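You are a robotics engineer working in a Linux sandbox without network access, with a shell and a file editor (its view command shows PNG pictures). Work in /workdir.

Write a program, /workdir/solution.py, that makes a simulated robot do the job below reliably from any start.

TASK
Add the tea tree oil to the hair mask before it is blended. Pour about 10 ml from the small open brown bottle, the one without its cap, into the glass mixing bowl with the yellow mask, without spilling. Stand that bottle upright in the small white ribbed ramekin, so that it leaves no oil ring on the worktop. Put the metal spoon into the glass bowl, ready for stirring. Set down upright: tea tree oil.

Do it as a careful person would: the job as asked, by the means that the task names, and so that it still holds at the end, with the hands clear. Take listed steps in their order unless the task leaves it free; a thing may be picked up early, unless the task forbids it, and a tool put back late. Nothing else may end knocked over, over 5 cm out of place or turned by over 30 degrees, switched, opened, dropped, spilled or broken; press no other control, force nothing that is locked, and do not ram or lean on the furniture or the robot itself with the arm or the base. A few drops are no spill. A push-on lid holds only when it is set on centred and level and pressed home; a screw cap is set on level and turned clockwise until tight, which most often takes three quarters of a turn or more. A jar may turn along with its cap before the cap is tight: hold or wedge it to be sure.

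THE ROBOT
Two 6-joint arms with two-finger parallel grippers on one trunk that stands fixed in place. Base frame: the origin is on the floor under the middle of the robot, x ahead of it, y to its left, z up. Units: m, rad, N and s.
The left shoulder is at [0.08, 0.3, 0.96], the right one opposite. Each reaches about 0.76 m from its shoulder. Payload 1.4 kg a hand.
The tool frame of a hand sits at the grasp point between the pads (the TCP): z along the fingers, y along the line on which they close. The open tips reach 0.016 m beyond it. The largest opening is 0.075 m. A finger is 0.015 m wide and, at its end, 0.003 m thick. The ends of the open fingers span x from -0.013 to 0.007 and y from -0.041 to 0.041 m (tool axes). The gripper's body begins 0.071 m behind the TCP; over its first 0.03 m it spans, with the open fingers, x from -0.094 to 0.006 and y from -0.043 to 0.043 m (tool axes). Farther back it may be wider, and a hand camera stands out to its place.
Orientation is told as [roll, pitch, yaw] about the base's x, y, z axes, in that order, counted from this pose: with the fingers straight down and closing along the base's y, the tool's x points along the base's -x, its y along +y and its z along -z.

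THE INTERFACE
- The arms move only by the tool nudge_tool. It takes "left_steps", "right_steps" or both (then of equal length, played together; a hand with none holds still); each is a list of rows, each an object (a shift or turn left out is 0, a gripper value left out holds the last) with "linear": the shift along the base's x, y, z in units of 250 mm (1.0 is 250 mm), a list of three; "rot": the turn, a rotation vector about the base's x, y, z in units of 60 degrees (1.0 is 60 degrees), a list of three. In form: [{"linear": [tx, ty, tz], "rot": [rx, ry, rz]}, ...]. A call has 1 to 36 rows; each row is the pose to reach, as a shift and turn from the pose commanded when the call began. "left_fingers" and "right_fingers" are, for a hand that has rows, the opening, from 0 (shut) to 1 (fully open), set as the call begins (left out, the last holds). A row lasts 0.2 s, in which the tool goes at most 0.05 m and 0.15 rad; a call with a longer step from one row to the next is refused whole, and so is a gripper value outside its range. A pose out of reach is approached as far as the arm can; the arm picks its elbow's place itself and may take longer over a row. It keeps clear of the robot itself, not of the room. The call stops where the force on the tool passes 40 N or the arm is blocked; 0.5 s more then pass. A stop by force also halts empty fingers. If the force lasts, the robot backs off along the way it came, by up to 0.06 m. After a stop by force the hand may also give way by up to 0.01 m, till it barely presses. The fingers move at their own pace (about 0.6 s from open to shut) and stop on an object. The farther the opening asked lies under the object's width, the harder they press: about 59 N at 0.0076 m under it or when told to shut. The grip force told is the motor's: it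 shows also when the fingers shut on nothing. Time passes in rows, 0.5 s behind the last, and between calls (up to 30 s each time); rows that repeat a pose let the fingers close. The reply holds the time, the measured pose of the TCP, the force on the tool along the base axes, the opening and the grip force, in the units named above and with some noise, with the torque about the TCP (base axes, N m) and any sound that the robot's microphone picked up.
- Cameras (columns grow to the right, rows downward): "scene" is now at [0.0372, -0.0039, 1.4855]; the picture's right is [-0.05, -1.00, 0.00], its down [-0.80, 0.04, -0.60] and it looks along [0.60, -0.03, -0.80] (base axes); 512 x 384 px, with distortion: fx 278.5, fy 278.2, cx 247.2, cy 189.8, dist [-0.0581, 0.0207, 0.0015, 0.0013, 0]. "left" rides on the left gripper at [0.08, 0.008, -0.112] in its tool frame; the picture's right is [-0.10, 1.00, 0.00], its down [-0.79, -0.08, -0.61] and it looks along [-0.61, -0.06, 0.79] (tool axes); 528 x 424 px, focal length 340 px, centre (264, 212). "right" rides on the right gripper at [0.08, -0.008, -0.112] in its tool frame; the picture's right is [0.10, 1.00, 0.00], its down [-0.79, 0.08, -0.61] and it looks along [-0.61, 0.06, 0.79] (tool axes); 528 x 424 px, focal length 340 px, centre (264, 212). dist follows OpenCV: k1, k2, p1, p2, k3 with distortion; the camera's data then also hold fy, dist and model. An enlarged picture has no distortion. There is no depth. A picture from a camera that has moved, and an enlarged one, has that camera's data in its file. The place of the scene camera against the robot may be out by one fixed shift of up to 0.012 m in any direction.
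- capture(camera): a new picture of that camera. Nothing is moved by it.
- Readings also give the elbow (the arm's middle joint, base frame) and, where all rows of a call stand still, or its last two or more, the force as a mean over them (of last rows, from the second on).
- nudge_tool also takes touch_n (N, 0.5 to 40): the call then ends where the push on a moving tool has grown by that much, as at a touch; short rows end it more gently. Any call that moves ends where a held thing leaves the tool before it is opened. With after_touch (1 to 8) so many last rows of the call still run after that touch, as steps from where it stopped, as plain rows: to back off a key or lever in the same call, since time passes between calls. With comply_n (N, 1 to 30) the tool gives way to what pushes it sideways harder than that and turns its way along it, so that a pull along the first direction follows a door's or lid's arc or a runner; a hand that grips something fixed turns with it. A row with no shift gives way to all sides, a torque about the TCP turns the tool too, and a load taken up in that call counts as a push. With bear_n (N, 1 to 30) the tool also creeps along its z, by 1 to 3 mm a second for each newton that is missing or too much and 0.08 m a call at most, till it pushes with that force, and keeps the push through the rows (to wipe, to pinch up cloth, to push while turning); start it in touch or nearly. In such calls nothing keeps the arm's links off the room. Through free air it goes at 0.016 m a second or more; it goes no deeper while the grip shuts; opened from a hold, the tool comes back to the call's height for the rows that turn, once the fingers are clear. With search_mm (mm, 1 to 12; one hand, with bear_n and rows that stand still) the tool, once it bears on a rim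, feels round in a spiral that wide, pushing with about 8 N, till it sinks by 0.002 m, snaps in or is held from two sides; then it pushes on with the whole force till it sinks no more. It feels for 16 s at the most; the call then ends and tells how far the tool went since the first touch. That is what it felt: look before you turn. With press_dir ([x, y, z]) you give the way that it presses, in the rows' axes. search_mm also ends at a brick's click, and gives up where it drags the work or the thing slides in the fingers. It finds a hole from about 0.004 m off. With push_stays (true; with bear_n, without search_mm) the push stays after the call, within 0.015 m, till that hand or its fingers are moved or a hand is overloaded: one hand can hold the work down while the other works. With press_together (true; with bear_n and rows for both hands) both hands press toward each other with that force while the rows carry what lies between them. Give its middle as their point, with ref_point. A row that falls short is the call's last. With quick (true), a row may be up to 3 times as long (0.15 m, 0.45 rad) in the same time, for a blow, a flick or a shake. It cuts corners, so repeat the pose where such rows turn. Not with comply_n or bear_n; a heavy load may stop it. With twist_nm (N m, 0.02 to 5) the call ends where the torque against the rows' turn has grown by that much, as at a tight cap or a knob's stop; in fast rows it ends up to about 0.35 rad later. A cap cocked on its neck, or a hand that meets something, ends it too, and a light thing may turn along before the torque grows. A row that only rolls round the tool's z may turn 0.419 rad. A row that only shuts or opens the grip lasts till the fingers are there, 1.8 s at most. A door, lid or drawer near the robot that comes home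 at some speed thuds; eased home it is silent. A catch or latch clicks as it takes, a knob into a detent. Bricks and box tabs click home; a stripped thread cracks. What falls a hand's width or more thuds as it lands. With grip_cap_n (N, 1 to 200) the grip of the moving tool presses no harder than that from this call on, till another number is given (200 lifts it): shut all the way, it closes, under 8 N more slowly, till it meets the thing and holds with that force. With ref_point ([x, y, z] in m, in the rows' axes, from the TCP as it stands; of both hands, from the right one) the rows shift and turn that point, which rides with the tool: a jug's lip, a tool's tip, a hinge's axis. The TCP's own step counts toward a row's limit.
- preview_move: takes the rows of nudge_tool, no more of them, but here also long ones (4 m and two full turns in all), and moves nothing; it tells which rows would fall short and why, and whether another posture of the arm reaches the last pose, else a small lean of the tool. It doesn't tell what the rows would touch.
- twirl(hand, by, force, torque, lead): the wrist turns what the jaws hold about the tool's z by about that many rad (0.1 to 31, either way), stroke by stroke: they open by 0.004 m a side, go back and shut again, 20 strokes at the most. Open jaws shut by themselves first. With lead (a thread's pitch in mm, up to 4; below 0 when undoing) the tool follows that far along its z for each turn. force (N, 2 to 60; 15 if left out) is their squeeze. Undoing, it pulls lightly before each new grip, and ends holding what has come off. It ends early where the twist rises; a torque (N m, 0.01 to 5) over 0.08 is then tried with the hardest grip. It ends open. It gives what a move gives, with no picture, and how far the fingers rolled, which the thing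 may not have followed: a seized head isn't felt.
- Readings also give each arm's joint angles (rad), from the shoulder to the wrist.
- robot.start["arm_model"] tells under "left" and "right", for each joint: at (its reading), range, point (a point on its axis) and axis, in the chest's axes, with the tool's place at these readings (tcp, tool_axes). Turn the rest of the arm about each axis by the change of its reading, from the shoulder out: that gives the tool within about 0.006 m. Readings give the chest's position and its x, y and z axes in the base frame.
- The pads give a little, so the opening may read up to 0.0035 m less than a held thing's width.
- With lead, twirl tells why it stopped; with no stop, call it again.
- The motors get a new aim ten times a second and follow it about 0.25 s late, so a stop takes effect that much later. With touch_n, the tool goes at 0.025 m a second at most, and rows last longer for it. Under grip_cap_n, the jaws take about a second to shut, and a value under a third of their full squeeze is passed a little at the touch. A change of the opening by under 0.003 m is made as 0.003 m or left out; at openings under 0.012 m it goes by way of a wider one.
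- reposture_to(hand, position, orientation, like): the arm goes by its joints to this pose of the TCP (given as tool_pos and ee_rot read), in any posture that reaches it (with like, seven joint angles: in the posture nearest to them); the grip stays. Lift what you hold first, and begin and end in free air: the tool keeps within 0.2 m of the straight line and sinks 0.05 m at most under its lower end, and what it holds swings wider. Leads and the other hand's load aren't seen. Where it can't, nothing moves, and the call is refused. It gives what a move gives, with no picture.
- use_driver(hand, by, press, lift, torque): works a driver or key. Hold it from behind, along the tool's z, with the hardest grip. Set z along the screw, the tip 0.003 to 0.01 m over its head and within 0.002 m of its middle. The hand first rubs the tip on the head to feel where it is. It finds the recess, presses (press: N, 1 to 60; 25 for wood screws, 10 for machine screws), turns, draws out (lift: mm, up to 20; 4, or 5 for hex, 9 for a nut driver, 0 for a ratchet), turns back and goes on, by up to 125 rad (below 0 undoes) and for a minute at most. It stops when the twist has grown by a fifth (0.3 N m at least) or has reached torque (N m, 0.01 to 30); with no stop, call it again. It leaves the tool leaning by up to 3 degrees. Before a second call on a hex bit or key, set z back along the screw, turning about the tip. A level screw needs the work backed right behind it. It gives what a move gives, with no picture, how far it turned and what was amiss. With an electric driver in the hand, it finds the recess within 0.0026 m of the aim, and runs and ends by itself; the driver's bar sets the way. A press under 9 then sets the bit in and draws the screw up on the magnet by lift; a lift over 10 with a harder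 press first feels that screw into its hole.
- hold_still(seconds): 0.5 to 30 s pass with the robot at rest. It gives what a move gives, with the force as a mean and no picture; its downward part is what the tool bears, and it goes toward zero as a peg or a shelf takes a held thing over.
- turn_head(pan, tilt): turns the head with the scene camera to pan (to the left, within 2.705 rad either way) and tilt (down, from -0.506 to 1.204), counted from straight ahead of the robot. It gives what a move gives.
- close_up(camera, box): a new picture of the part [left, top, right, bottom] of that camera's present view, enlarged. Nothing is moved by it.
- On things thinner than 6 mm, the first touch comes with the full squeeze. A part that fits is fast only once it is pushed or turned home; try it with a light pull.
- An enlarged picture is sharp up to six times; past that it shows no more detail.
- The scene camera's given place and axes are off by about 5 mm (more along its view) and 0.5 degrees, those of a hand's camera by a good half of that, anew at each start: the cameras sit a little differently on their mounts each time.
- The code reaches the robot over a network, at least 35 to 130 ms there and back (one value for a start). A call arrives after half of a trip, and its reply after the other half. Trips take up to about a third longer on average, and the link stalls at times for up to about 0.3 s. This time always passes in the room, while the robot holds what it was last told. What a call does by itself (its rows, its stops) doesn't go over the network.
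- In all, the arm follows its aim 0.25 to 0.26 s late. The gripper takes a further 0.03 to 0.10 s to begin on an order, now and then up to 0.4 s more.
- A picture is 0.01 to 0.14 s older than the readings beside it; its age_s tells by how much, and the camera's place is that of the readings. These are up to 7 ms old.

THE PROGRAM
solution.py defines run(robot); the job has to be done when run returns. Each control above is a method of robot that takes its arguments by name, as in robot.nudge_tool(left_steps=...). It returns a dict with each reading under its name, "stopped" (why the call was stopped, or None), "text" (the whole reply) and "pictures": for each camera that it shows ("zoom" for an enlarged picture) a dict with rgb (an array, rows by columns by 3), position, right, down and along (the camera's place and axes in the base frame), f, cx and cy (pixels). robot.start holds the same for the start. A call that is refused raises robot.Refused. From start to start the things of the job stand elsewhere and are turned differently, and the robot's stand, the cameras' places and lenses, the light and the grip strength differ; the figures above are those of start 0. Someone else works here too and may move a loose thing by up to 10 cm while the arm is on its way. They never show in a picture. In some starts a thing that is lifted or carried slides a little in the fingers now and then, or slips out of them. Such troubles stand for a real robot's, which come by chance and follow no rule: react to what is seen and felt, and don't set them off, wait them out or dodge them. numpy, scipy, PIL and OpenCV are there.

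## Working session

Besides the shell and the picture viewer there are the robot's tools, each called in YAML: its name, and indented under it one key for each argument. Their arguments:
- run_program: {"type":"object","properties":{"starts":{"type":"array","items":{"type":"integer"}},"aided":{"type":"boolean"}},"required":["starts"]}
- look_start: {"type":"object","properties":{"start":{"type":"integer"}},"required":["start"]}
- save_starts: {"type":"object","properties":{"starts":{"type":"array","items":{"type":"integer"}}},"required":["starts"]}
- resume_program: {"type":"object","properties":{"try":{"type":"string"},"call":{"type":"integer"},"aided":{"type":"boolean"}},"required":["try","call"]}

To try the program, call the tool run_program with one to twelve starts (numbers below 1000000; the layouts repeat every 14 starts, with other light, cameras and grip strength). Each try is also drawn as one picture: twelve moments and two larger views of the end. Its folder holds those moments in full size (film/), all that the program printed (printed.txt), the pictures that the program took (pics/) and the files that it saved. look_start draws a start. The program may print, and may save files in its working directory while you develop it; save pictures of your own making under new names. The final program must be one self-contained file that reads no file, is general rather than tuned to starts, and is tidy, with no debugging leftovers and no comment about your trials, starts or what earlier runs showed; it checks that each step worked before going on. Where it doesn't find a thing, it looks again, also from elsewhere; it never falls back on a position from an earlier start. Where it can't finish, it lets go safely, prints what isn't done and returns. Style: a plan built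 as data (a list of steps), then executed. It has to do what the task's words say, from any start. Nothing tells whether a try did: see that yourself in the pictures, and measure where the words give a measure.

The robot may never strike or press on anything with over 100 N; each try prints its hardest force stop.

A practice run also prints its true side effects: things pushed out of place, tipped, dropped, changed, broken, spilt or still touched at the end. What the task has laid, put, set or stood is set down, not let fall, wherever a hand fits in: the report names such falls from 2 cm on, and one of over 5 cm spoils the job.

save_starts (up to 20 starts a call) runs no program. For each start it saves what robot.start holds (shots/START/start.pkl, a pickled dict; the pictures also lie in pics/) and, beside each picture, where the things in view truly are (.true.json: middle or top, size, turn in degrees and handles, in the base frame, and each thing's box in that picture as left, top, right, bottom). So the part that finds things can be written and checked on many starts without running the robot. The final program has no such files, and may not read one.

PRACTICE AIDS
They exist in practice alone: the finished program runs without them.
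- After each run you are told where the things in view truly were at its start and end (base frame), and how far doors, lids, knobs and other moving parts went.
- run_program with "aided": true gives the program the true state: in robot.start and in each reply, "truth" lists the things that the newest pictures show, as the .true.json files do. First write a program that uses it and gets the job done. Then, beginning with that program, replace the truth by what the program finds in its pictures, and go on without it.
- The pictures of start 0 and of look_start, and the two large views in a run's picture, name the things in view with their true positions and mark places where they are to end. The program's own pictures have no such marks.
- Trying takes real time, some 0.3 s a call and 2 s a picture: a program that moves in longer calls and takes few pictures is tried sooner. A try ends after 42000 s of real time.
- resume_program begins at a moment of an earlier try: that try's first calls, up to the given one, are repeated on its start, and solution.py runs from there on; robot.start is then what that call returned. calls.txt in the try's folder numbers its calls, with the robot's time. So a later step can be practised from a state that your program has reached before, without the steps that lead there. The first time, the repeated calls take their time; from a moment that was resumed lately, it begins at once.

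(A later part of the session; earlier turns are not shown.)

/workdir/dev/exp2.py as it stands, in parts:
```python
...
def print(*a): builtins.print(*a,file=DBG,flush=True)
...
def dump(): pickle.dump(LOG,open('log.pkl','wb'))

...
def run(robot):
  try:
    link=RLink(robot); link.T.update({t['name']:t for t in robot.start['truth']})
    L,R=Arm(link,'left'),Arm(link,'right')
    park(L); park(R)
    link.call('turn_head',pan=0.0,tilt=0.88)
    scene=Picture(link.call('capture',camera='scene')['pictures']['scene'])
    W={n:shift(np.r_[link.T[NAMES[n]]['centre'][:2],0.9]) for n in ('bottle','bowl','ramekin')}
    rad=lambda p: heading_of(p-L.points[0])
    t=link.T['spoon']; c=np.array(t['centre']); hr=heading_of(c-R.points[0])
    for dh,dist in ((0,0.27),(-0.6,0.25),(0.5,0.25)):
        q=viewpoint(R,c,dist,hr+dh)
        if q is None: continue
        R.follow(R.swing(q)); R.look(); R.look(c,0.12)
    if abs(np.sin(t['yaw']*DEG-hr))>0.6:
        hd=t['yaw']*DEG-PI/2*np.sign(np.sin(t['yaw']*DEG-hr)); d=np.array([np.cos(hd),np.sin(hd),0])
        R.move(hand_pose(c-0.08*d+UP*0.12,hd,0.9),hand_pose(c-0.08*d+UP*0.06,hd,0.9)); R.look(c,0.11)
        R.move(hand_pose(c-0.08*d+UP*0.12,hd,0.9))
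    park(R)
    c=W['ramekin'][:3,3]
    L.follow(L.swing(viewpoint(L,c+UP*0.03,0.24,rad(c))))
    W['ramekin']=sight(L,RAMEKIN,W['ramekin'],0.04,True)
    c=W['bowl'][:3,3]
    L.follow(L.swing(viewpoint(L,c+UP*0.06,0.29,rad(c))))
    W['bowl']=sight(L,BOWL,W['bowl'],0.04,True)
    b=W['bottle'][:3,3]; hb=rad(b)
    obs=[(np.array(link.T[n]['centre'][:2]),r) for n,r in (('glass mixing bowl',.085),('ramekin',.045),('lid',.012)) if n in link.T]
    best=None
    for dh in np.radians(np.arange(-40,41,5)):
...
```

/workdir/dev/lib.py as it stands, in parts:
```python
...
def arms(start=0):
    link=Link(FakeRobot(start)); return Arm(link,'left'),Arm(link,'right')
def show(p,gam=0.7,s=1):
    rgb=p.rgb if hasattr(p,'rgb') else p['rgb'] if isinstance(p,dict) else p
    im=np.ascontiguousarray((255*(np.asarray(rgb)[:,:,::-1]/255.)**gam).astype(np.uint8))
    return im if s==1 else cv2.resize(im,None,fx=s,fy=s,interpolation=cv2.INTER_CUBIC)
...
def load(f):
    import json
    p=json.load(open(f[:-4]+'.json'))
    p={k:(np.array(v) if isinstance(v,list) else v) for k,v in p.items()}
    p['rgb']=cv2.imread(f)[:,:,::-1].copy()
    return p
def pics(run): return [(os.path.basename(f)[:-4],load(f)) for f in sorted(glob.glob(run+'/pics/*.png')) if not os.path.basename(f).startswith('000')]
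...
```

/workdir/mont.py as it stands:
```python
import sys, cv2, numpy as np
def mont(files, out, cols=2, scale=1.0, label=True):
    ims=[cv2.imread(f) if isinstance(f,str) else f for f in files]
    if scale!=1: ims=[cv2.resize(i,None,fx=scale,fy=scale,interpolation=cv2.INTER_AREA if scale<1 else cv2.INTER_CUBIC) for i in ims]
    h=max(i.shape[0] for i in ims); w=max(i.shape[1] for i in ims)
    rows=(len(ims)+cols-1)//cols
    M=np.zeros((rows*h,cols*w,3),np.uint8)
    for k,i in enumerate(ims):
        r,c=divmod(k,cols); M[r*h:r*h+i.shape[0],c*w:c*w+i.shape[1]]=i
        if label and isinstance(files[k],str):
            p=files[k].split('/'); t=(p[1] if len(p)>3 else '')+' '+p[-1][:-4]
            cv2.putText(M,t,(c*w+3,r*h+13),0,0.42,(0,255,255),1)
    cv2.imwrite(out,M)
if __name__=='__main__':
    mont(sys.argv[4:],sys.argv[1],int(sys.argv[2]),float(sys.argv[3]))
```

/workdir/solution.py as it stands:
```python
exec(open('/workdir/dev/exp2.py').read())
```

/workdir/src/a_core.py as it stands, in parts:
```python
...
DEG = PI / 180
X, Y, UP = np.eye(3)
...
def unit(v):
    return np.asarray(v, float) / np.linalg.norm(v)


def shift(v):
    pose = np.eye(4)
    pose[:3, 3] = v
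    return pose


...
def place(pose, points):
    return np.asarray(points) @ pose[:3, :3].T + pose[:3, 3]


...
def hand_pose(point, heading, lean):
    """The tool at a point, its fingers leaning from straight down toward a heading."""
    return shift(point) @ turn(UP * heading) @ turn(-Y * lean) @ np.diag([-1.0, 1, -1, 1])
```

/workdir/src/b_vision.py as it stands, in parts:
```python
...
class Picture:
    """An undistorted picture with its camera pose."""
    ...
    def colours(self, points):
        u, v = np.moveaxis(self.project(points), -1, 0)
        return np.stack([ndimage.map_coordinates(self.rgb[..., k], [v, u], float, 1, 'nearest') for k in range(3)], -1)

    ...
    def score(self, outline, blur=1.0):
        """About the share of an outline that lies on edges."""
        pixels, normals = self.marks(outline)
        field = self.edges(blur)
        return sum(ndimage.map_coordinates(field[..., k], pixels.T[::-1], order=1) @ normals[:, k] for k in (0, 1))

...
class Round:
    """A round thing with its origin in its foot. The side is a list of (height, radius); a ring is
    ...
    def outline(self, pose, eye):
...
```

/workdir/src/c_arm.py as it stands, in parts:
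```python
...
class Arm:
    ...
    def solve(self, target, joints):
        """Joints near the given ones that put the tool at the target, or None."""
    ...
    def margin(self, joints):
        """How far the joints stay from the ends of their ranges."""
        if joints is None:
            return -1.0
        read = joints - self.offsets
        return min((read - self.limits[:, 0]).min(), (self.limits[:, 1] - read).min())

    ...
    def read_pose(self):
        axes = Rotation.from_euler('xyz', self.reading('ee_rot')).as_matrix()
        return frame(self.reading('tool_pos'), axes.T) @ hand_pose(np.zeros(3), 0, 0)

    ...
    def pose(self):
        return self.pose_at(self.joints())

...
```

```bash
cd /workdir; cat runs/009_start{9,4,5,8}/dbg.txt; cat > dev/u7.py <<'E'
from lib import *
L,R=arms()
P=np.array([0.38,0,1.03])
for hr in (57,80,103):
    T=hand_pose(np.zeros(3),hr*DEG,55*DEG)
    T=shift(P+UP*0.035-0.23*np.array([np.cos(hr*DEG),np.sin(hr*DEG),0])-place(T,R.mount[:3,3]))@T
    print(hr,R.solve(T,R.zero),R.solve(T,R.zero+[-0.3,0,-0.3,-0.5,0,0]))
log=pickle.load(open('runs/009_start9/log.pkl','rb'))
for c,k,r in log[:24]:
    if c=='mark': continue
    print(c,r.get('t'),r.get('right_tool_pos'),[t['centre'] for t in r.get('truth',[]) if t['name']=='spoon'])
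E
python3 dev/u7.py
```

```text
 ramekin 0.78 innov [ 4.3 -0.3  1.4] xyz err [5.  1.6 0.1] off [-0.   0.9 -0.1 -1.6  0.2 -0.1]
 bowl 0.56 innov [ 1.4 -1.  -1.1] xyz err [ 7.8 -0.8  0.2] off [-0.   0.9 -0.1 -1.5  0.3 -0.5]
 bottle 0.53 innov [-3.8  0.1  2.3] xyz err [14.8  1.2 -0.6] off [-0.   0.9 -0.4 -1.7  0.5 -0.4]
 bottle 0.50 innov [ 2.1 -0.7 -3.2] xyz err [ 6.1  7.3 -0.3] off [-0.3  0.9 -0.3 -1.3  0.2 -1.1]
 bottle 0.57 innov [-1.1 -0.1  2.2] xyz err [ 5.5  5.1 -0.5] off [-0.2  0.9 -0.3 -1.6  0.2 -1.3]
at grasp [-0.8  0.3  0.7] [ 0.2 -0.  -0.2]
opening 0.0308
lean0 55.0 roll0 0.1
held 0.55 mid [-10.1   2.    5.2] lean 55.2 roll 0.4 tilt 2.1/1.9 true 2 err [7.  2.7 0.4]
pour 120 62
g0 0.59 mid [-11.1   0.1   5.3] lean 55.2 roll 0.2 tilt 1.5/1.3 true 3 err [12.5  2.9 -1.4]
 ramekin 0.90 innov [ 9.2  1.  -0.9] xyz err [-2.1 -7.1 -0.1] off [ 0.   0.8  0.5 -0.1 -0.7  0.3]
 bowl 0.72 innov [ 4.9 -0.4 -1.6] xyz err [ -6.3 -10.6   0.9] off [ 0.   1.   0.5  0.1 -0.6  0.1]
 bottle 0.67 innov [-4.4  0.  -0.2] xyz err [-1.4 -8.3 -0.7] off [ 0.   0.7  0.5  0.2 -0.8  0.1]
 bottle 0.53 innov [ 0.3 -0.4  0.6] xyz err [-6.9 -7.3 -0.1] off [ 0.   0.7  0.5  0.1 -0.9 -0.3]
 bottle 0.62 innov [-0.8 -0.9  1.8] xyz err [ -6.3 -13.1  -0.2] off [ 0.2  0.7  0.5 -0.1 -1.1 -0.9]
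at grasp [-0.4 -0.1  0.7] [-0.3 -0.6 -0.1]
opening 0.0312
lean0 55.6 roll0 0.1
held 0.59 mid [-9.6 -3.4  4.7] lean 55.8 roll 0.8 tilt 2.8/2.4 true 2 err [-3.3 -9.4  0.8]
pour 120 62
g0 0.67 mid [-6.6 -2.1  1.2] lean 57.3 roll -0.7 tilt 1.1/0.9 true 2 err [-4.3 -4.5 -1.3]
 ramekin 0.90 innov [ 1.9 -4.6  1.2] xyz err [ 6.5 10.8  0.6] off [-0.1  0.4 -0.  -1.3  3.4 -1.3]
 bowl 0.69 innov [-1.  -1.4 -2.3] xyz err [11.4  5.7 -0.6] off [-0.2  0.3  0.  -1.1  3.8 -1.6]
 bottle 0.66 innov [-1.2 -0.3 -0.5] xyz err [11.  12.2 -0.3] off [-0.2  0.3 -0.1 -1.1  3.9 -1.8]
 bottle 0.55 innov [ 0.4 -0.4 -2.5] xyz err [ 9.  15.5 -0.2] off [-0.3  0.3 -0.2 -0.9  3.9 -2.2]
 bottle 0.58 innov [ 0.1 -0.   0.5] xyz err [ 7.9 12.4 -0.2] off [-0.2  0.3 -0.2 -0.9  3.9 -2.3]
at grasp [1.2 0.7 1. ] [0.3 0.  0.1]
opening 0.031
lean0 54.8 roll0 0.1
held 0.62 mid [-11.8   0.8   3.7] lean 54.1 roll 0.3 tilt 0.7/1.3 true 1 err [10.2 13.8 -0.3]
pour 110 50
g0 0.63 mid [-11.7   0.    3.6] lean 54.2 roll -0.4 tilt 1.6/0.9 true 1 err [ 9.1  9.4 -2.2]
 ramekin 0.88 innov [10.  -2.6 -0.7] xyz err [1.3 6.6 0.3] off [-0.1  1.   0.8 -0.9  2.  -0.6]
 bowl 0.64 innov [ 1.3 -1.1 -2.7] xyz err [ 5.4  2.4 -0.1] off [-0.2  1.   0.9 -0.6  2.3 -0.9]
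 bottle 0.66 innov [-1.2 -1.7 -0.8] xyz err [ 1.1 11.8 -0.6] off [-0.2  0.8  0.8 -0.   2.7 -2.5]
 bottle 0.55 innov [-0.5  0.1  2.6] xyz err [-5.6 13.9 -0.1] off [-0.1  0.9  0.9 -0.3  2.8 -2.5]
 bottle 0.59 innov [-1.2 -0.   0.2] xyz err [-3.7 12.9 -0.6] off [-0.2  0.7  0.9 -0.3  2.8 -2.5]
at grasp [-0.6  0.1 -0.7] [-0.1 -0.2 -0.1]
opening 0.0309
lean0 55.2 roll0 -0.1
held 0.63 mid [-11.1   2.2   4.9] lean 55.5 roll 0.3 tilt 1.9/1.8 true 2 err [-0.4  9.5  0.6]
pour 110 50
g0 0.72 mid [-9.8  0.6  3.4] lean 55.2 roll -0.4 tilt 0.7/0.9 true 2 err [ 7.1  9.4 -5.2]
57 [ 0.583 -0.335  2.009  0.549  1.237 -0.245] [ 0.583 -0.335  2.009  0.549  1.237 -0.245]
80 [ 0.348 -0.07   1.739  0.854  0.782 -0.783] [ 0.348 -0.07   1.739  0.854  0.782 -0.783]
103 [ 0.27   0.408  1.121  1.551  0.612 -1.495] [ 0.27   0.407  1.121  1.551  0.612 -1.495]
nudge_tool 2.0 [0.3979, -0.3029, 0.8845] [[0.545, -0.337, 0.909]]
nudge_tool 7.1 [0.3979, -0.3029, 0.8845] [[0.545, -0.337, 0.909]]
nudge_tool 9.1 [0.3971, -0.3028, 0.9866] [[0.545, -0.337, 0.909]]
nudge_tool 14.2 [0.2615, -0.5996, 1.1314] [[0.545, -0.337, 0.909]]
turn_head 15.3 [0.2615, -0.5996, 1.1313] [[0.545, -0.337, 0.909]]
capture None None [[0.545, -0.337, 0.909]]
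nudge_tool 20.1 [0.4859, -0.3355, 1.0448] [[0.545, -0.337, 0.909]]
capture None None [[0.545, -0.337, 0.909]]
close_up None None [[0.545, -0.337, 0.909]]
nudge_tool 23.3 [0.5046, -0.3051, 1.0249] [[0.545, -0.337, 0.909]]
capture None None [[0.545, -0.337, 0.909]]
close_up None None [[0.545, -0.337, 0.909]]
nudge_tool 28.2 [0.5003, -0.3567, 1.0162] [[0.545, -0.337, 0.909]]
capture None None [[0.545, -0.337, 0.909]]
close_up None None [[0.545, -0.337, 0.909]]
nudge_tool 31.8 [0.4728, -0.3738, 0.9778] [[0.592, -0.364, 0.909]]
close_up None None [[0.592, -0.365, 0.909]]
nudge_tool 33.4 [0.4716, -0.3719, 1.0175] [[0.592, -0.365, 0.909]]
nudge_tool 39.2 [0.2652, -0.6002, 1.132] [[0.592, -0.365, 0.909]]
nudge_tool 45.1 [0.2651, -0.6002, 1.1324] [[0.592, -0.365, 0.909]]
capture None None [[0.592, -0.365, 0.909]]
nudge_tool 49.6 [0.2652, -0.6002, 1.1327] [[0.592, -0.365, 0.909]]
capture None None [[0.592, -0.365, 0.909]]
nudge_tool 52.2 [0.2651, -0.6002, 1.1328] [[0.592, -0.365, 0.909]]
```

```bash
cd /workdir; python3 - <<'E'
s=open('dev/exp2.py').read()
s=s.replace("for hr in (57,80,103):","for hr in (57,80,98):").replace("T=hand_pose(np.zeros(3),hr*DEG,55*DEG)","T=hand_pose(np.zeros(3),hr*DEG,60*DEG)")
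a=s.index("    t=link.T['spoon']; c="); b=s.index("    c=W['ramekin'][:3,3]\n")
s=s[:a]+s[b:]
open('dev/exp2.py','w').write(s)
E
cat > dev/u7.py <<'E'
from lib import *
L,R=arms()
P=np.array([0.38,0,1.03])
for hr in (57,80,98):
    T=hand_pose(np.zeros(3),hr*DEG,60*DEG)
    T=shift(P+UP*0.035-0.23*np.array([np.cos(hr*DEG),np.sin(hr*DEG),0])-place(T,R.mount[:3,3]))@T
    print(hr,R.margin(R.solve(T,R.zero)))
E
python3 dev/u7.py
```

```text
57 0.9959017651543545
80 0.6645232227815376
98 0.14252435968813115
```

run_program:
  starts: [9,4,5,8]
  aided: true

```text
start 9: the program ran to its end; ended at 181 s after 74 calls; force stops 0; side effects: tea tree oil is still touched; picture: runs/010_start9/film.png
truly, at the start (base frame, m): tea tree oil bottle middle [0.562, 0.014, 0.94], turned 97.0 degrees; glass mixing bowl middle [0.562, -0.128, 0.937], turned 173.0 degrees; ramekin middle [0.584, 0.239, 0.923], turned 77.0 degrees; spoon middle [0.545, -0.337, 0.909], turned 116.0 degrees; lid middle [0.55, 0.1, 0.909], turned -90.0 degrees; silicone spatula middle [0.768, 0.26, 0.906], turned -87.0 degrees; top left kitchen unit drawer middle [0.728, 0.478, 0.77], slid to 0.0 (shut 0.0, open 0.475); middle kitchen unit cupboard door middle [0.529, -0.371, 0.505], turned to 0.0 degrees (shut 0.0, open 94.0); hand mixer middle [0.804, -0.383, 0.988], turned -88.0 degrees; left beater middle [0.774, -0.258, 1.051], turned 90.0 degrees
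truly, at the end (base frame, m): tea tree oil bottle middle [0.372, -0.002, 1.065], turned 16.0 degrees; glass mixing bowl middle [0.562, -0.128, 0.937], turned 173.0 degrees; ramekin middle [0.584, 0.239, 0.923], turned 77.0 degrees; spoon middle [0.545, -0.337, 0.909], turned 116.0 degrees; green lid of the storage pot middle [0.805, -0.015, 0.962], turned -84.0 degrees
truly, parts that move: top left kitchen unit drawer slides from 0 (shut) to 475 (open) mm: 0 at the start, 0 to 0 on the way, 0 at the end; middle kitchen unit cupboard door turns from 0 (shut) to 94 (open) degrees: 0 at the start, 0 to 0 on the way, 0 at the end; left kitchen unit cupboard door turns from 0 (shut) to 94 (open) degrees: 0 at the start, 0 to 0 on the way, 0 at the end; left mixer spindle turns from 0 (shut) to 360 (open) degrees: -0 at the start, -0 to -0 on the way, -0 at the end; right mixer spindle turns from 0 (shut) to 360 (open) degrees: 0 at the start, 0 to 0 on the way, 0 at the end

start 4: the program ran to its end; ended at 175 s after 74 calls; force stops 0; side effects: tea tree oil is still touched; picture: runs/010_start4/film.png
truly, at the start (base frame, m): tea tree oil bottle middle [0.619, 0.017, 0.94], turned -102.0 degrees; glass mixing bowl middle [0.517, -0.169, 0.937], turned 9.0 degrees; ramekin middle [0.549, 0.301, 0.923], turned -11.0 degrees; lid middle [0.45, 0.1, 0.909], turned -90.0 degrees; silicone spatula middle [0.668, 0.26, 0.906], turned -87.0 degrees; top left kitchen unit drawer middle [0.628, 0.478, 0.77], slid to 0.0 (shut 0.0, open 0.475); middle kitchen unit cupboard door middle [0.429, -0.371, 0.505], turned to 0.0 degrees (shut 0.0, open 94.0); hand mixer middle [0.704, -0.383, 0.988], turned -88.0 degrees; left beater middle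 [0.674, -0.258, 1.051], turned 90.0 degrees; right beater middle [0.717, -0.258, 1.051], turned 90.0 degrees; second left kitchen unit drawer middle [0.628, 0.478, 0.628], slid to 0.0 (shut 0.0, open 0.475)
truly, at the end (base frame, m): tea tree oil bottle middle [0.387, 0.006, 1.065], turned -160.0 degrees; glass mixing bowl middle [0.517, -0.169, 0.937], turned 9.0 degrees; ramekin middle [0.549, 0.301, 0.923], turned -11.0 degrees; spoon middle [0.501, -0.388, 0.909], turned -19.0 degrees; lid middle [0.45, 0.1, 0.909], turned -90.0 degrees; green lid of the storage pot middle [0.705, -0.015, 0.962], turned -84.0 degrees; white storage pot middle [0.705, -0.015, 0.933], turned -84.0 degrees; silicone spatula middle [0.668, 0.26, 0.906], turned -87.0 degrees; left beater middle [0.674, -0.258, 1.051], turned 90.0 degrees; comb middle [0.46, -0.86, 0.902], turned -95.0 degrees; right beater middle [0.717, -0.258, 1.051], turned 90.0 degrees
truly, parts that move: top left kitchen unit drawer slides from 0 (shut) to 475 (open) mm: 0 at the start, 0 to 0 on the way, 0 at the end; middle kitchen unit cupboard door turns from 0 (shut) to 94 (open) degrees: 0 at the start, 0 to 0 on the way, 0 at the end; second left kitchen unit drawer slides from 0 (shut) to 475 (open) mm: 0 at the start, 0 to 0 on the way, 0 at the end; left mixer spindle turns from 0 (shut) to 360 (open) degrees: -0 at the start, -0 to -0 on the way, -0 at the end; right mixer spindle turns from 0 (shut) to 360 (open) degrees: 0 at the start, 0 to 0 on the way, 0 at the end

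start 5: the program ran to its end; ended at 176 s after 72 calls; force stops 0; side effects: tea tree oil is still touched; picture: runs/010_start5/film.png
truly, at the start (base frame, m): tea tree oil bottle middle [0.449, 0.103, 0.94], turned 64.0 degrees; glass mixing bowl middle [0.441, -0.11, 0.937], turned -79.0 degrees; ramekin middle [0.499, 0.343, 0.923], turned 5.0 degrees; spoon middle [0.481, -0.355, 0.909], turned 5.0 degrees; lid middle [0.4, 0.1, 0.909], turned -90.0 degrees; silicone spatula middle [0.618, 0.26, 0.906], turned -87.0 degrees; mixer eject button middle [0.645, -0.447, 1.044], slid to -0.0 (shut 0.0, open 0.007); top left kitchen unit drawer middle [0.578, 0.478, 0.77], slid to 0.0 (shut 0.0, open 0.475); hand mixer middle [0.654, -0.383, 0.988], turned -88.0 degrees; kitchen scale tare button middle [0.623, 0.569, 0.919], slid to -0.0 (shut 0.0, open 0.002)
truly, at the end (base frame, m): tea tree oil bottle middle [0.374, -0.008, 1.064], turned 11.0 degrees; glass mixing bowl middle [0.441, -0.11, 0.937], turned -79.0 degrees; ramekin middle [0.499, 0.343, 0.923], turned 5.0 degrees; spoon middle [0.481, -0.355, 0.909], turned 5.0 degrees; lid middle [0.4, 0.1, 0.909], turned -90.0 degrees; green lid of the storage pot middle [0.655, -0.015, 0.962], turned -84.0 degrees; white storage pot middle [0.655, -0.015, 0.933], turned -84.0 degrees; left beater middle [0.624, -0.258, 1.051], turned 90.0 degrees; silicone spatula middle [0.618, 0.26, 0.906], turned -87.0 degrees; comb middle [0.41, -0.86, 0.902], turned -95.0 degrees; right beater middle [0.667, -0.258, 1.051], turned 90.0 degrees; left mixer spindle middle [0.624, -0.333, 1.051], turned to -0.0 degrees (shut 0.0, open 360.0)
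truly, parts that move: mixer eject button slides from 0 (shut) to 7 (open) mm: -0 at the start, -0 to -0 on the way, -0 at the end; top left kitchen unit drawer slides from 0 (shut) to 475 (open) mm: 0 at the start, 0 to 0 on the way, 0 at the end; kitchen scale tare button slides from 0 (shut) to 2 (open) mm: -0 at the start, -0 to -0 on the way, -0 at the end; left mixer spindle turns from 0 (shut) to 360 (open) degrees: -0 at the start, -0 to -0 on the way, -0 at the end; left kitchen unit cupboard door turns from 0 (shut) to 94 (open) degrees: 0 at the start, 0 to 0 on the way, 0 at the end

start 8: the program ran to its end; ended at 179 s after 74 calls; force stops 0; side effects: tea tree oil is still touched; picture: runs/010_start8/film.png
truly, at the start (base frame, m): tea tree oil bottle middle [0.503, 0.095, 0.94], turned -153.0 degrees; glass mixing bowl middle [0.468, -0.088, 0.937], turned 41.0 degrees; ramekin middle [0.413, 0.219, 0.923], turned 51.0 degrees; spoon middle [0.487, -0.314, 0.909], turned -30.0 degrees; lid middle [0.4, 0.1, 0.909], turned -90.0 degrees; silicone spatula middle [0.618, 0.26, 0.906], turned -87.0 degrees; top left kitchen unit drawer middle [0.578, 0.478, 0.77], slid to 0.0 (shut 0.0, open 0.475); hand mixer middle [0.654, -0.383, 0.988], turned -88.0 degrees; left beater middle [0.624, -0.258, 1.051], turned 90.0 degrees
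truly, at the end (base frame, m): tea tree oil bottle middle [0.379, -0.006, 1.067], turned 113.0 degrees; glass mixing bowl middle [0.468, -0.088, 0.937], turned 41.0 degrees; ramekin middle [0.413, 0.219, 0.923], turned 51.0 degrees; spoon middle [0.487, -0.314, 0.909], turned -30.0 degrees; lid middle [0.4, 0.1, 0.909], turned -90.0 degrees; green lid of the storage pot middle [0.655, -0.015, 0.962], turned -84.0 degrees; white storage pot middle [0.655, -0.015, 0.933], turned -84.0 degrees; left beater middle [0.624, -0.258, 1.051], turned 90.0 degrees; silicone spatula middle [0.618, 0.26, 0.906], turned -87.0 degrees; comb middle [0.41, -0.86, 0.902], turned -95.0 degrees; right beater middle [0.667, -0.258, 1.051], turned 90.0 degrees; left mixer spindle middle [0.624, -0.333, 1.051], turned to -0.0 degrees (shut 0.0, open 360.0)
truly, parts that move: top left kitchen unit drawer slides from 0 (shut) to 475 (open) mm: 0 at the start, 0 to 0 on the way, 0 at the end; left mixer spindle turns from 0 (shut) to 360 (open) degrees: -0 at the start, -0 to -0 on the way, -0 at the end
```

```bash
cd /workdir; for s in 9 4 5 8; do echo $s; grep -E "^(pour|t7|t8|g|path|!!)" runs/010_start$s/dbg.txt | cut -c1-95; done; cat > dev/u8.py <<'E'
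from lib import *
def gauges(run,start):
    log=pickle.load(open(run+'/log.pkl','rb'))
    L,R=arms(start)
    out=[];last=None;tag=None
    for c,k,r in log:
        if c=='mark':
            tag=k; held=r['held']; L.offsets=r['off']
            if k[0]=='g':
                pic=Picture(last,L.pose()@inv(L.read_pose()))
                s,p=fit(pic,BOTTLE,L.pose()@held,0.006,(1,),(-3*DEG,0,3*DEG))
                out.append((k,'L',pic,p,s))
            continue
        L.link.state.update(r)
        if c=='close_up':
            last=r['pictures']['zoom']
            if k['camera']=='right':
                pic=Picture(last)
                s,p=fit(pic,BOTTLE,L.pose()@held,0.04,(0.9,0.95,1,1.05,1.1),(-6*DEG,-3*DEG,0,3*DEG,6*DEG),(-4*DEG,0,4*DEG))
                out.append((tag,'R',pic,p,s))
    return out
def flat(pic,p,step=0.00025,z0=-0.003,z1=0.062):
    e=place(inv(p),pic.eye); f=unit([e[0],e[1],0]); a=np.cross(UP,f)
    zz,xx=np.mgrid[z1:z0:-step,-0.018:0.018:step]
    P=xx[...,None]*a+zz[...,None]*UP
    return pic.colours(place(p,P))
if __name__=='__main__':
    ims=[];G={}
    for s in (9,4,5,8):
        g=gauges('runs/010_start%d'%s,s); G[s]=[(t,c,flat(pic,p),sc) for t,c,pic,p,sc in g]
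        print(s,['%.2f'%x[4] for x in g])
        g=G[s]
        for v in range(4):
            for t in range(3): ims.append(show(g[4*t+v][2],0.6))
    mont(ims,'tmp/a.png',12)
    pickle.dump(G,open('tmp/G.pkl','wb'))
E
python3 dev/u8.py
```

```text
9
pour 120 62
g0 0.60 mid [-9.4  0.   5.9] lean 55.7 roll -0.1 tilt 1.5/1.9 true 3 err [ 9.7  1.3 -0.5]
path tilt max 58 minz 1.014
t78 0.47 mid [-10.9   0.4   5.9] lean 57.7 roll 0.2 tilt 78.8/77.6 true 77 err [ 2.  -2.2  2.8]
g78 0.61 mid [-9.2  0.1  5.3] lean 56.5 roll 0.3 tilt 2.7/1.3 true 3 err [10.4  1.8 -0.9]
path tilt max 58 minz 1.014
t82 0.46 mid [-9.   0.7  4.4] lean 57.0 roll -0.0 tilt 82.2/81.1 true 80 err [2.6 0.  4.3]
g82 0.58 mid [-9.2  0.1  5.8] lean 55.6 roll 0.3 tilt 1.7/0.8 true 2 err [10.   2.  -1.1]
4
pour 120 62
g0 0.67 mid [-7.9 -2.2  2.4] lean 57.1 roll -0.5 tilt 1.3/1.0 true 2 err [-2.1 -2.9 -2.4]
path tilt max 58 minz 1.018
t78 0.59 mid [-8.  -2.5  4.3] lean 56.6 roll -0.7 tilt 78.5/77.1 true 76 err [-5.7 -4.6  2.6]
g78 0.63 mid [-9.6 -2.4  3.9] lean 57.0 roll 0.4 tilt 3.0/1.0 true 2 err [-1.9 -4.2 -1.4]
path tilt max 58 minz 1.018
t82 0.57 mid [-6.8 -2.6  3.2] lean 57.3 roll -0.6 tilt 82.8/81.1 true 80 err [-6.3 -2.3  3.3]
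g82 0.64 mid [-10.2  -2.4   4.3] lean 55.1 roll 0.2 tilt 1.3/1.1 true 2 err [-1.3 -4.6 -1.6]
5
pour 110 50
g0 0.64 mid [-12.7   0.    4.6] lean 55.2 roll -0.3 tilt 1.1/1.0 true 1 err [ 7.8  7.3 -1.9]
path tilt max 58 minz 1.015
t78 0.59 mid [-12.3  -0.5   6.4] lean 56.1 roll -0.4 tilt 78.9/77.7 true 77 err [7.7 8.1 0.4]
g78 0.63 mid [-12.3   0.2   5.2] lean 54.8 roll 0.4 tilt 1.5/1.2 true 2 err [ 9.1  8.9 -1.4]
path tilt max 58 minz 1.012
t82 0.57 mid [-11.6  -0.8   5.9] lean 56.6 roll -0.3 tilt 83.2/81.7 true 82 err [8.1 9.2 1.6]
g82 0.61 mid [-12.8   0.3   4.9] lean 54.2 roll 0.5 tilt 1.7/1.6 true 2 err [ 9.4  8.5 -1.3]
8
pour 110 50
g0 0.71 mid [-9.7  0.2  4.7] lean 56.0 roll -1.5 tilt 1.0/0.8 true 1 err [ 4.2  8.  -4. ]
path tilt max 58 minz 1.015
t78 0.58 mid [-9.4  0.1  5.2] lean 55.4 roll -0.7 tilt 79.1/78.3 true 78 err [-3.2  6.2  3.6]
g78 0.68 mid [-9.4  0.5  4.4] lean 56.5 roll -1.2 tilt 2.3/0.8 true 1 err [ 3.9  7.5 -3.6]
path tilt max 58 minz 1.013
t82 0.58 mid [-10.    0.1   5.8] lean 56.4 roll -1.2 tilt 83.7/81.9 true 81 err [-4.4  6.3  3.1
g82 0.69 mid [-10.    0.2   5.1] lean 55.4 roll -1.0 tilt 1.4/0.9 true 1 err [ 3.9  7.4 -3.7]
9 ['0.60', '0.55', '0.69', '0.72', '0.61', '0.58', '0.70', '0.73', '0.58', '0.57', '0.67', '0.73']
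4 ['0.67', '0.46', '0.60', '0.66', '0.63', '0.49', '0.56', '0.67', '0.64', '0.49', '0.59', '0.67']
5 ['0.64', '0.49', '0.64', '0.74', '0.63', '0.44', '0.62', '0.75', '0.61', '0.42', '0.60', '0.76']
8 ['0.71', '0.54', '0.64', '0.68', '0.68', '0.54', '0.67', '0.73', '0.69', '0.55', '0.69', '0.73']
```

View /workdir/tmp/a.png

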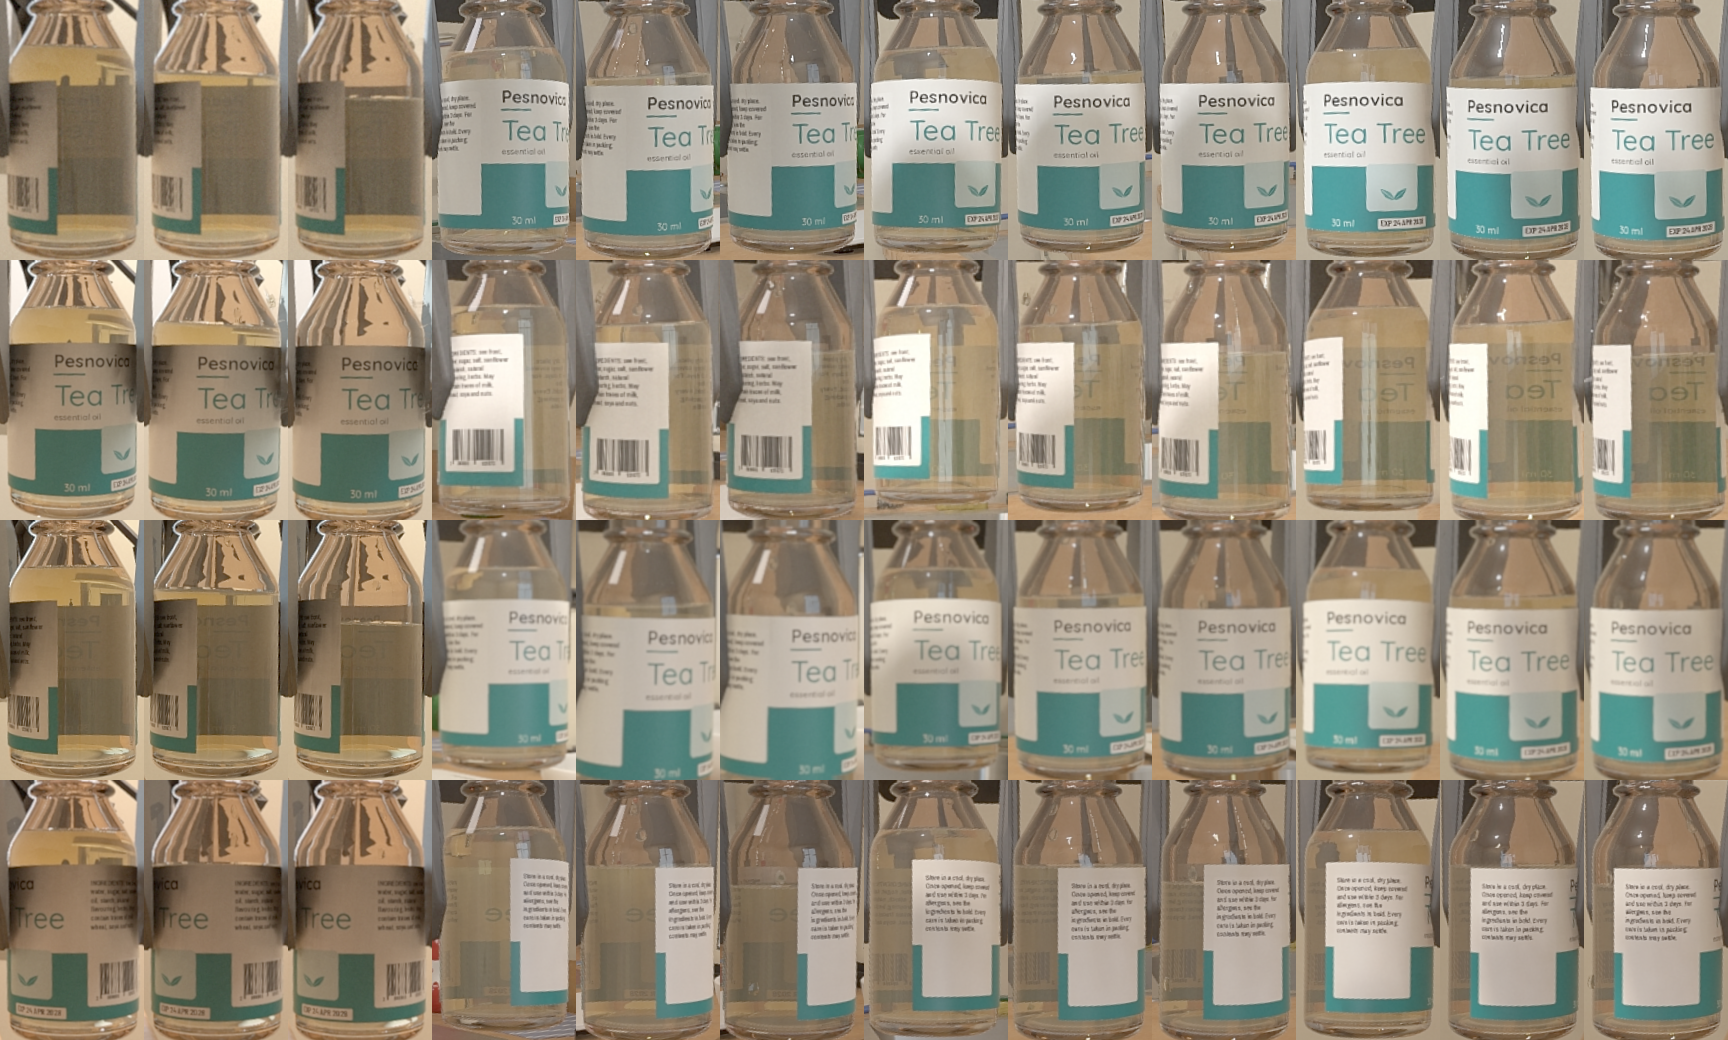

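```bash
cd /workdir; cat > dev/u9.py <<'E'
from u8 import *
A={s:gauges('runs/010_start%d'%s,s) for s in (9,4,5,8)}
pickle.dump({s:[(t,c,dict(rgb=pic.rgb,position=pic.eye,right=pic.pose[:3,0],down=pic.pose[:3,1],along=pic.pose[:3,2],f=pic.f,cx=pic.centre[0]+.5,cy=pic.centre[1]+.5),p,sc) for t,c,pic,p,sc in g] for s,g in A.items()},open('tmp/A.pkl','wb'))
ims=[]
for s,i in ((9,11),(8,10),(4,8),(5,8)):
    t,c,pic,p,sc=A[s][i]
    e=place(inv(p),pic.eye); f=unit([e[0],e[1],0]); a=np.cross(UP,f)
    k=12000
    zz,xx=np.mgrid[0.085:-0.005:-1/k,-0.0185:0.0185:1/k]
    im=show(pic.colours(place(p,xx[...,None]*a+zz[...,None]*UP)),0.7)
    o=BOTTLE.outline(np.eye(4),e)[0]
    tt=(e@f)/((e-o)@f); o=e+(o-e)*tt[:,None]
    for x,z in zip(o@a,o[:,2]): cv2.circle(im,(int((x+0.0185)*k),int((0.085-z)*k)),2,(0,0,255),-1)
    print(e)
    ims.append(im)
mont(ims,'tmp/a.png',4)
E
python3 dev/u9.py
```

```text
[0.222 0.077 0.038]
[ 0.214 -0.008  0.081]
[-0.146  0.012  0.032]
[-0.15   0.008  0.033]
```

View /workdir/tmp/a.png

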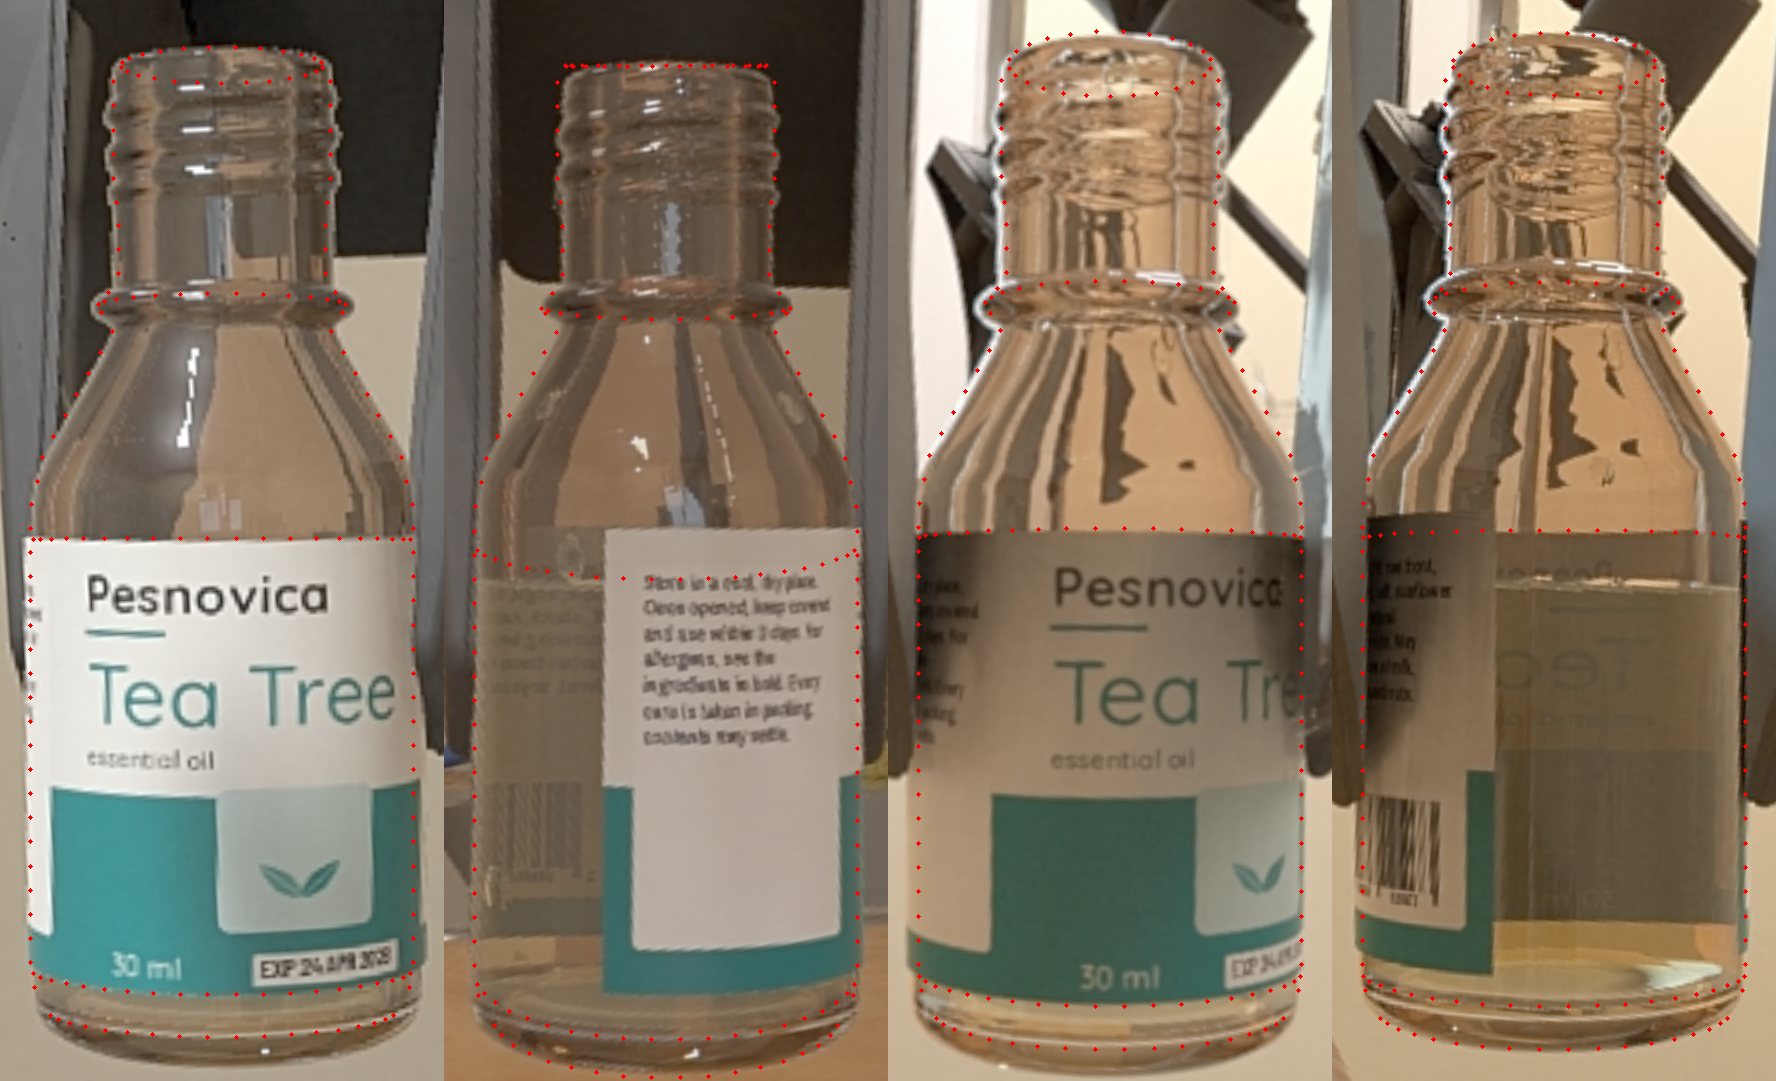

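```bash
cd /workdir; cat > dev/u10.py <<'E'
from lib import *
A=pickle.load(open('tmp/A.pkl','rb'))
D=[]
for s,g in A.items():
    for i,(t,c,d,p,sc) in enumerate(g):
        if i//4!=1: D.append([c,Picture(d),p])
for s in (0,1,5,6,7,8,9,11):
    run='runs/006_start%d'%s; P=pics(run); T=pickle.load(open(run+'/truth.pkl','rb'))
    g=shift(np.r_[T['tea tree oil bottle']['centre'][:2],0.9])
    for i,c in ((4,'S'),(8,'H'),(10,'Z')):
        pic=Picture(P[i][1]); sc,p=fit(pic,BOTTLE,g,0.04,(0.88,0.94,1,1.06,1.12) if c!='S' else (1,),(-4*DEG,0,4*DEG),(-4*DEG,0,4*DEG))
        D.append([c,pic,p])
def make(x):
    x=x/1000
    side=[(0.003,x[0]-0.0002),(0.006,x[0]),(x[1],x[0]),(0.047,x[2]),(0.051,x[3]),(0.058,x[4]),(x[5],x[6]),(0.0622,x[7]),(0.068,x[7]),(0.070,x[8]),(0.079,x[8]-0.0002)]
    return Round('bottle',side,[(x[9],x[10],-PI,PI,0.7),(0.0004,x[11],-1.3,1.3,1.0),(x[12],x[6],-1.4,1.4,0.5),(x[13],0.0164,-1.3,1.3,0.8),(x[14],0.0164,-1.3,1.3,0.6)],0.002)
x=np.array([16.2,44,15.3,13.3,9.6,60.2,10.7,9.1,9.4,79.8,8.5,14.3,60.2,40.8,5.9])
def refit(M):
    S={}
    for d in D:
        s,d[2]=fit(d[1],M,d[2],0.003,(0.97,1,1.03),(0,),(-5*DEG,0,5*DEG)); S.setdefault(d[0],[]).append(s)
    print({k:(round(np.mean(v),3),round(np.min(v),2)) for k,v in S.items()},flush=True)
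refit(BOTTLE)
for it in range(3):
    refit(make(x))
    for k in range(len(x)):
        if k==9: continue
        c=[]
        for dx in (-0.5,-0.25,0,0.25,0.5):
            y=x.copy(); y[k]+=dx; M=make(y)
            c.append((np.mean([d[1].score(M.outline(d[2],d[1].eye)) for d in D]),dx))
        x[k]+=max(c)[1]
    print(x)
refit(make(x))
for d in D:
    if d[0]=='R': print('%.0f'%(place(inv(d[2]),d[1].eye)[2]*1000),end=' ')
E
timeout 560 python3 dev/u10.py
```

```text
{'L': (np.float64(0.641), np.float64(0.58)), 'R': (np.float64(0.622), np.float64(0.42)), 'S': (np.float64(0.69), np.float64(0.6)), 'H': (np.float64(0.612), np.float64(0.54)), 'Z': (np.float64(0.575), np.float64(0.51))}
{'L': (np.float64(0.671), np.float64(0.59)), 'R': (np.float64(0.638), np.float64(0.42)), 'S': (np.float64(0.737), np.float64(0.66)), 'H': (np.float64(0.611), np.float64(0.53)), 'Z': (np.float64(0.579), np.float64(0.5))}
[16.2  43.5  15.05 12.8   9.6  60.2  10.7   9.1   9.4  79.8   8.5  14.3  59.95 40.8   5.9 ]
{'L': (np.float64(0.668), np.float64(0.57)), 'R': (np.float64(0.655), np.float64(0.43)), 'S': (np.float64(0.741), np.float64(0.66)), 'H': (np.float64(0.619), np.float64(0.53)), 'Z': (np.float64(0.585), np.float64(0.51))}
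[16.2  43.   15.05 12.55  9.6  59.95 10.7   9.1   9.4  79.8   8.5  14.3  59.95 40.8   5.9 ]
{'L': (np.float64(0.676), np.float64(0.58)), 'R': (np.float64(0.66), np.float64(0.44)), 'S': (np.float64(0.734), np.float64(0.64)), 'H': (np.float64(0.622), np.float64(0.53)), 'Z': (np.float64(0.587), np.float64(0.52))}
[16.2  43.   15.05 12.55  9.6  59.95 10.7   9.1   9.4  79.8   8.5  14.3  59.7  40.8   5.9 ]
{'L': (np.float64(0.669), np.float64(0.58)), 'R': (np.float64(0.663), np.float64(0.44)), 'S': (np.float64(0.733), np.float64(0.64)), 'H': (np.float64(0.624), np.float64(0.53)), 'Z': (np.float64(0.596), np.float64(0.53))}
12 21 27 34 34 48 85 -1 24 87 88 83 24 24 24 82 54 51 14 19 23 42 84 52 
```

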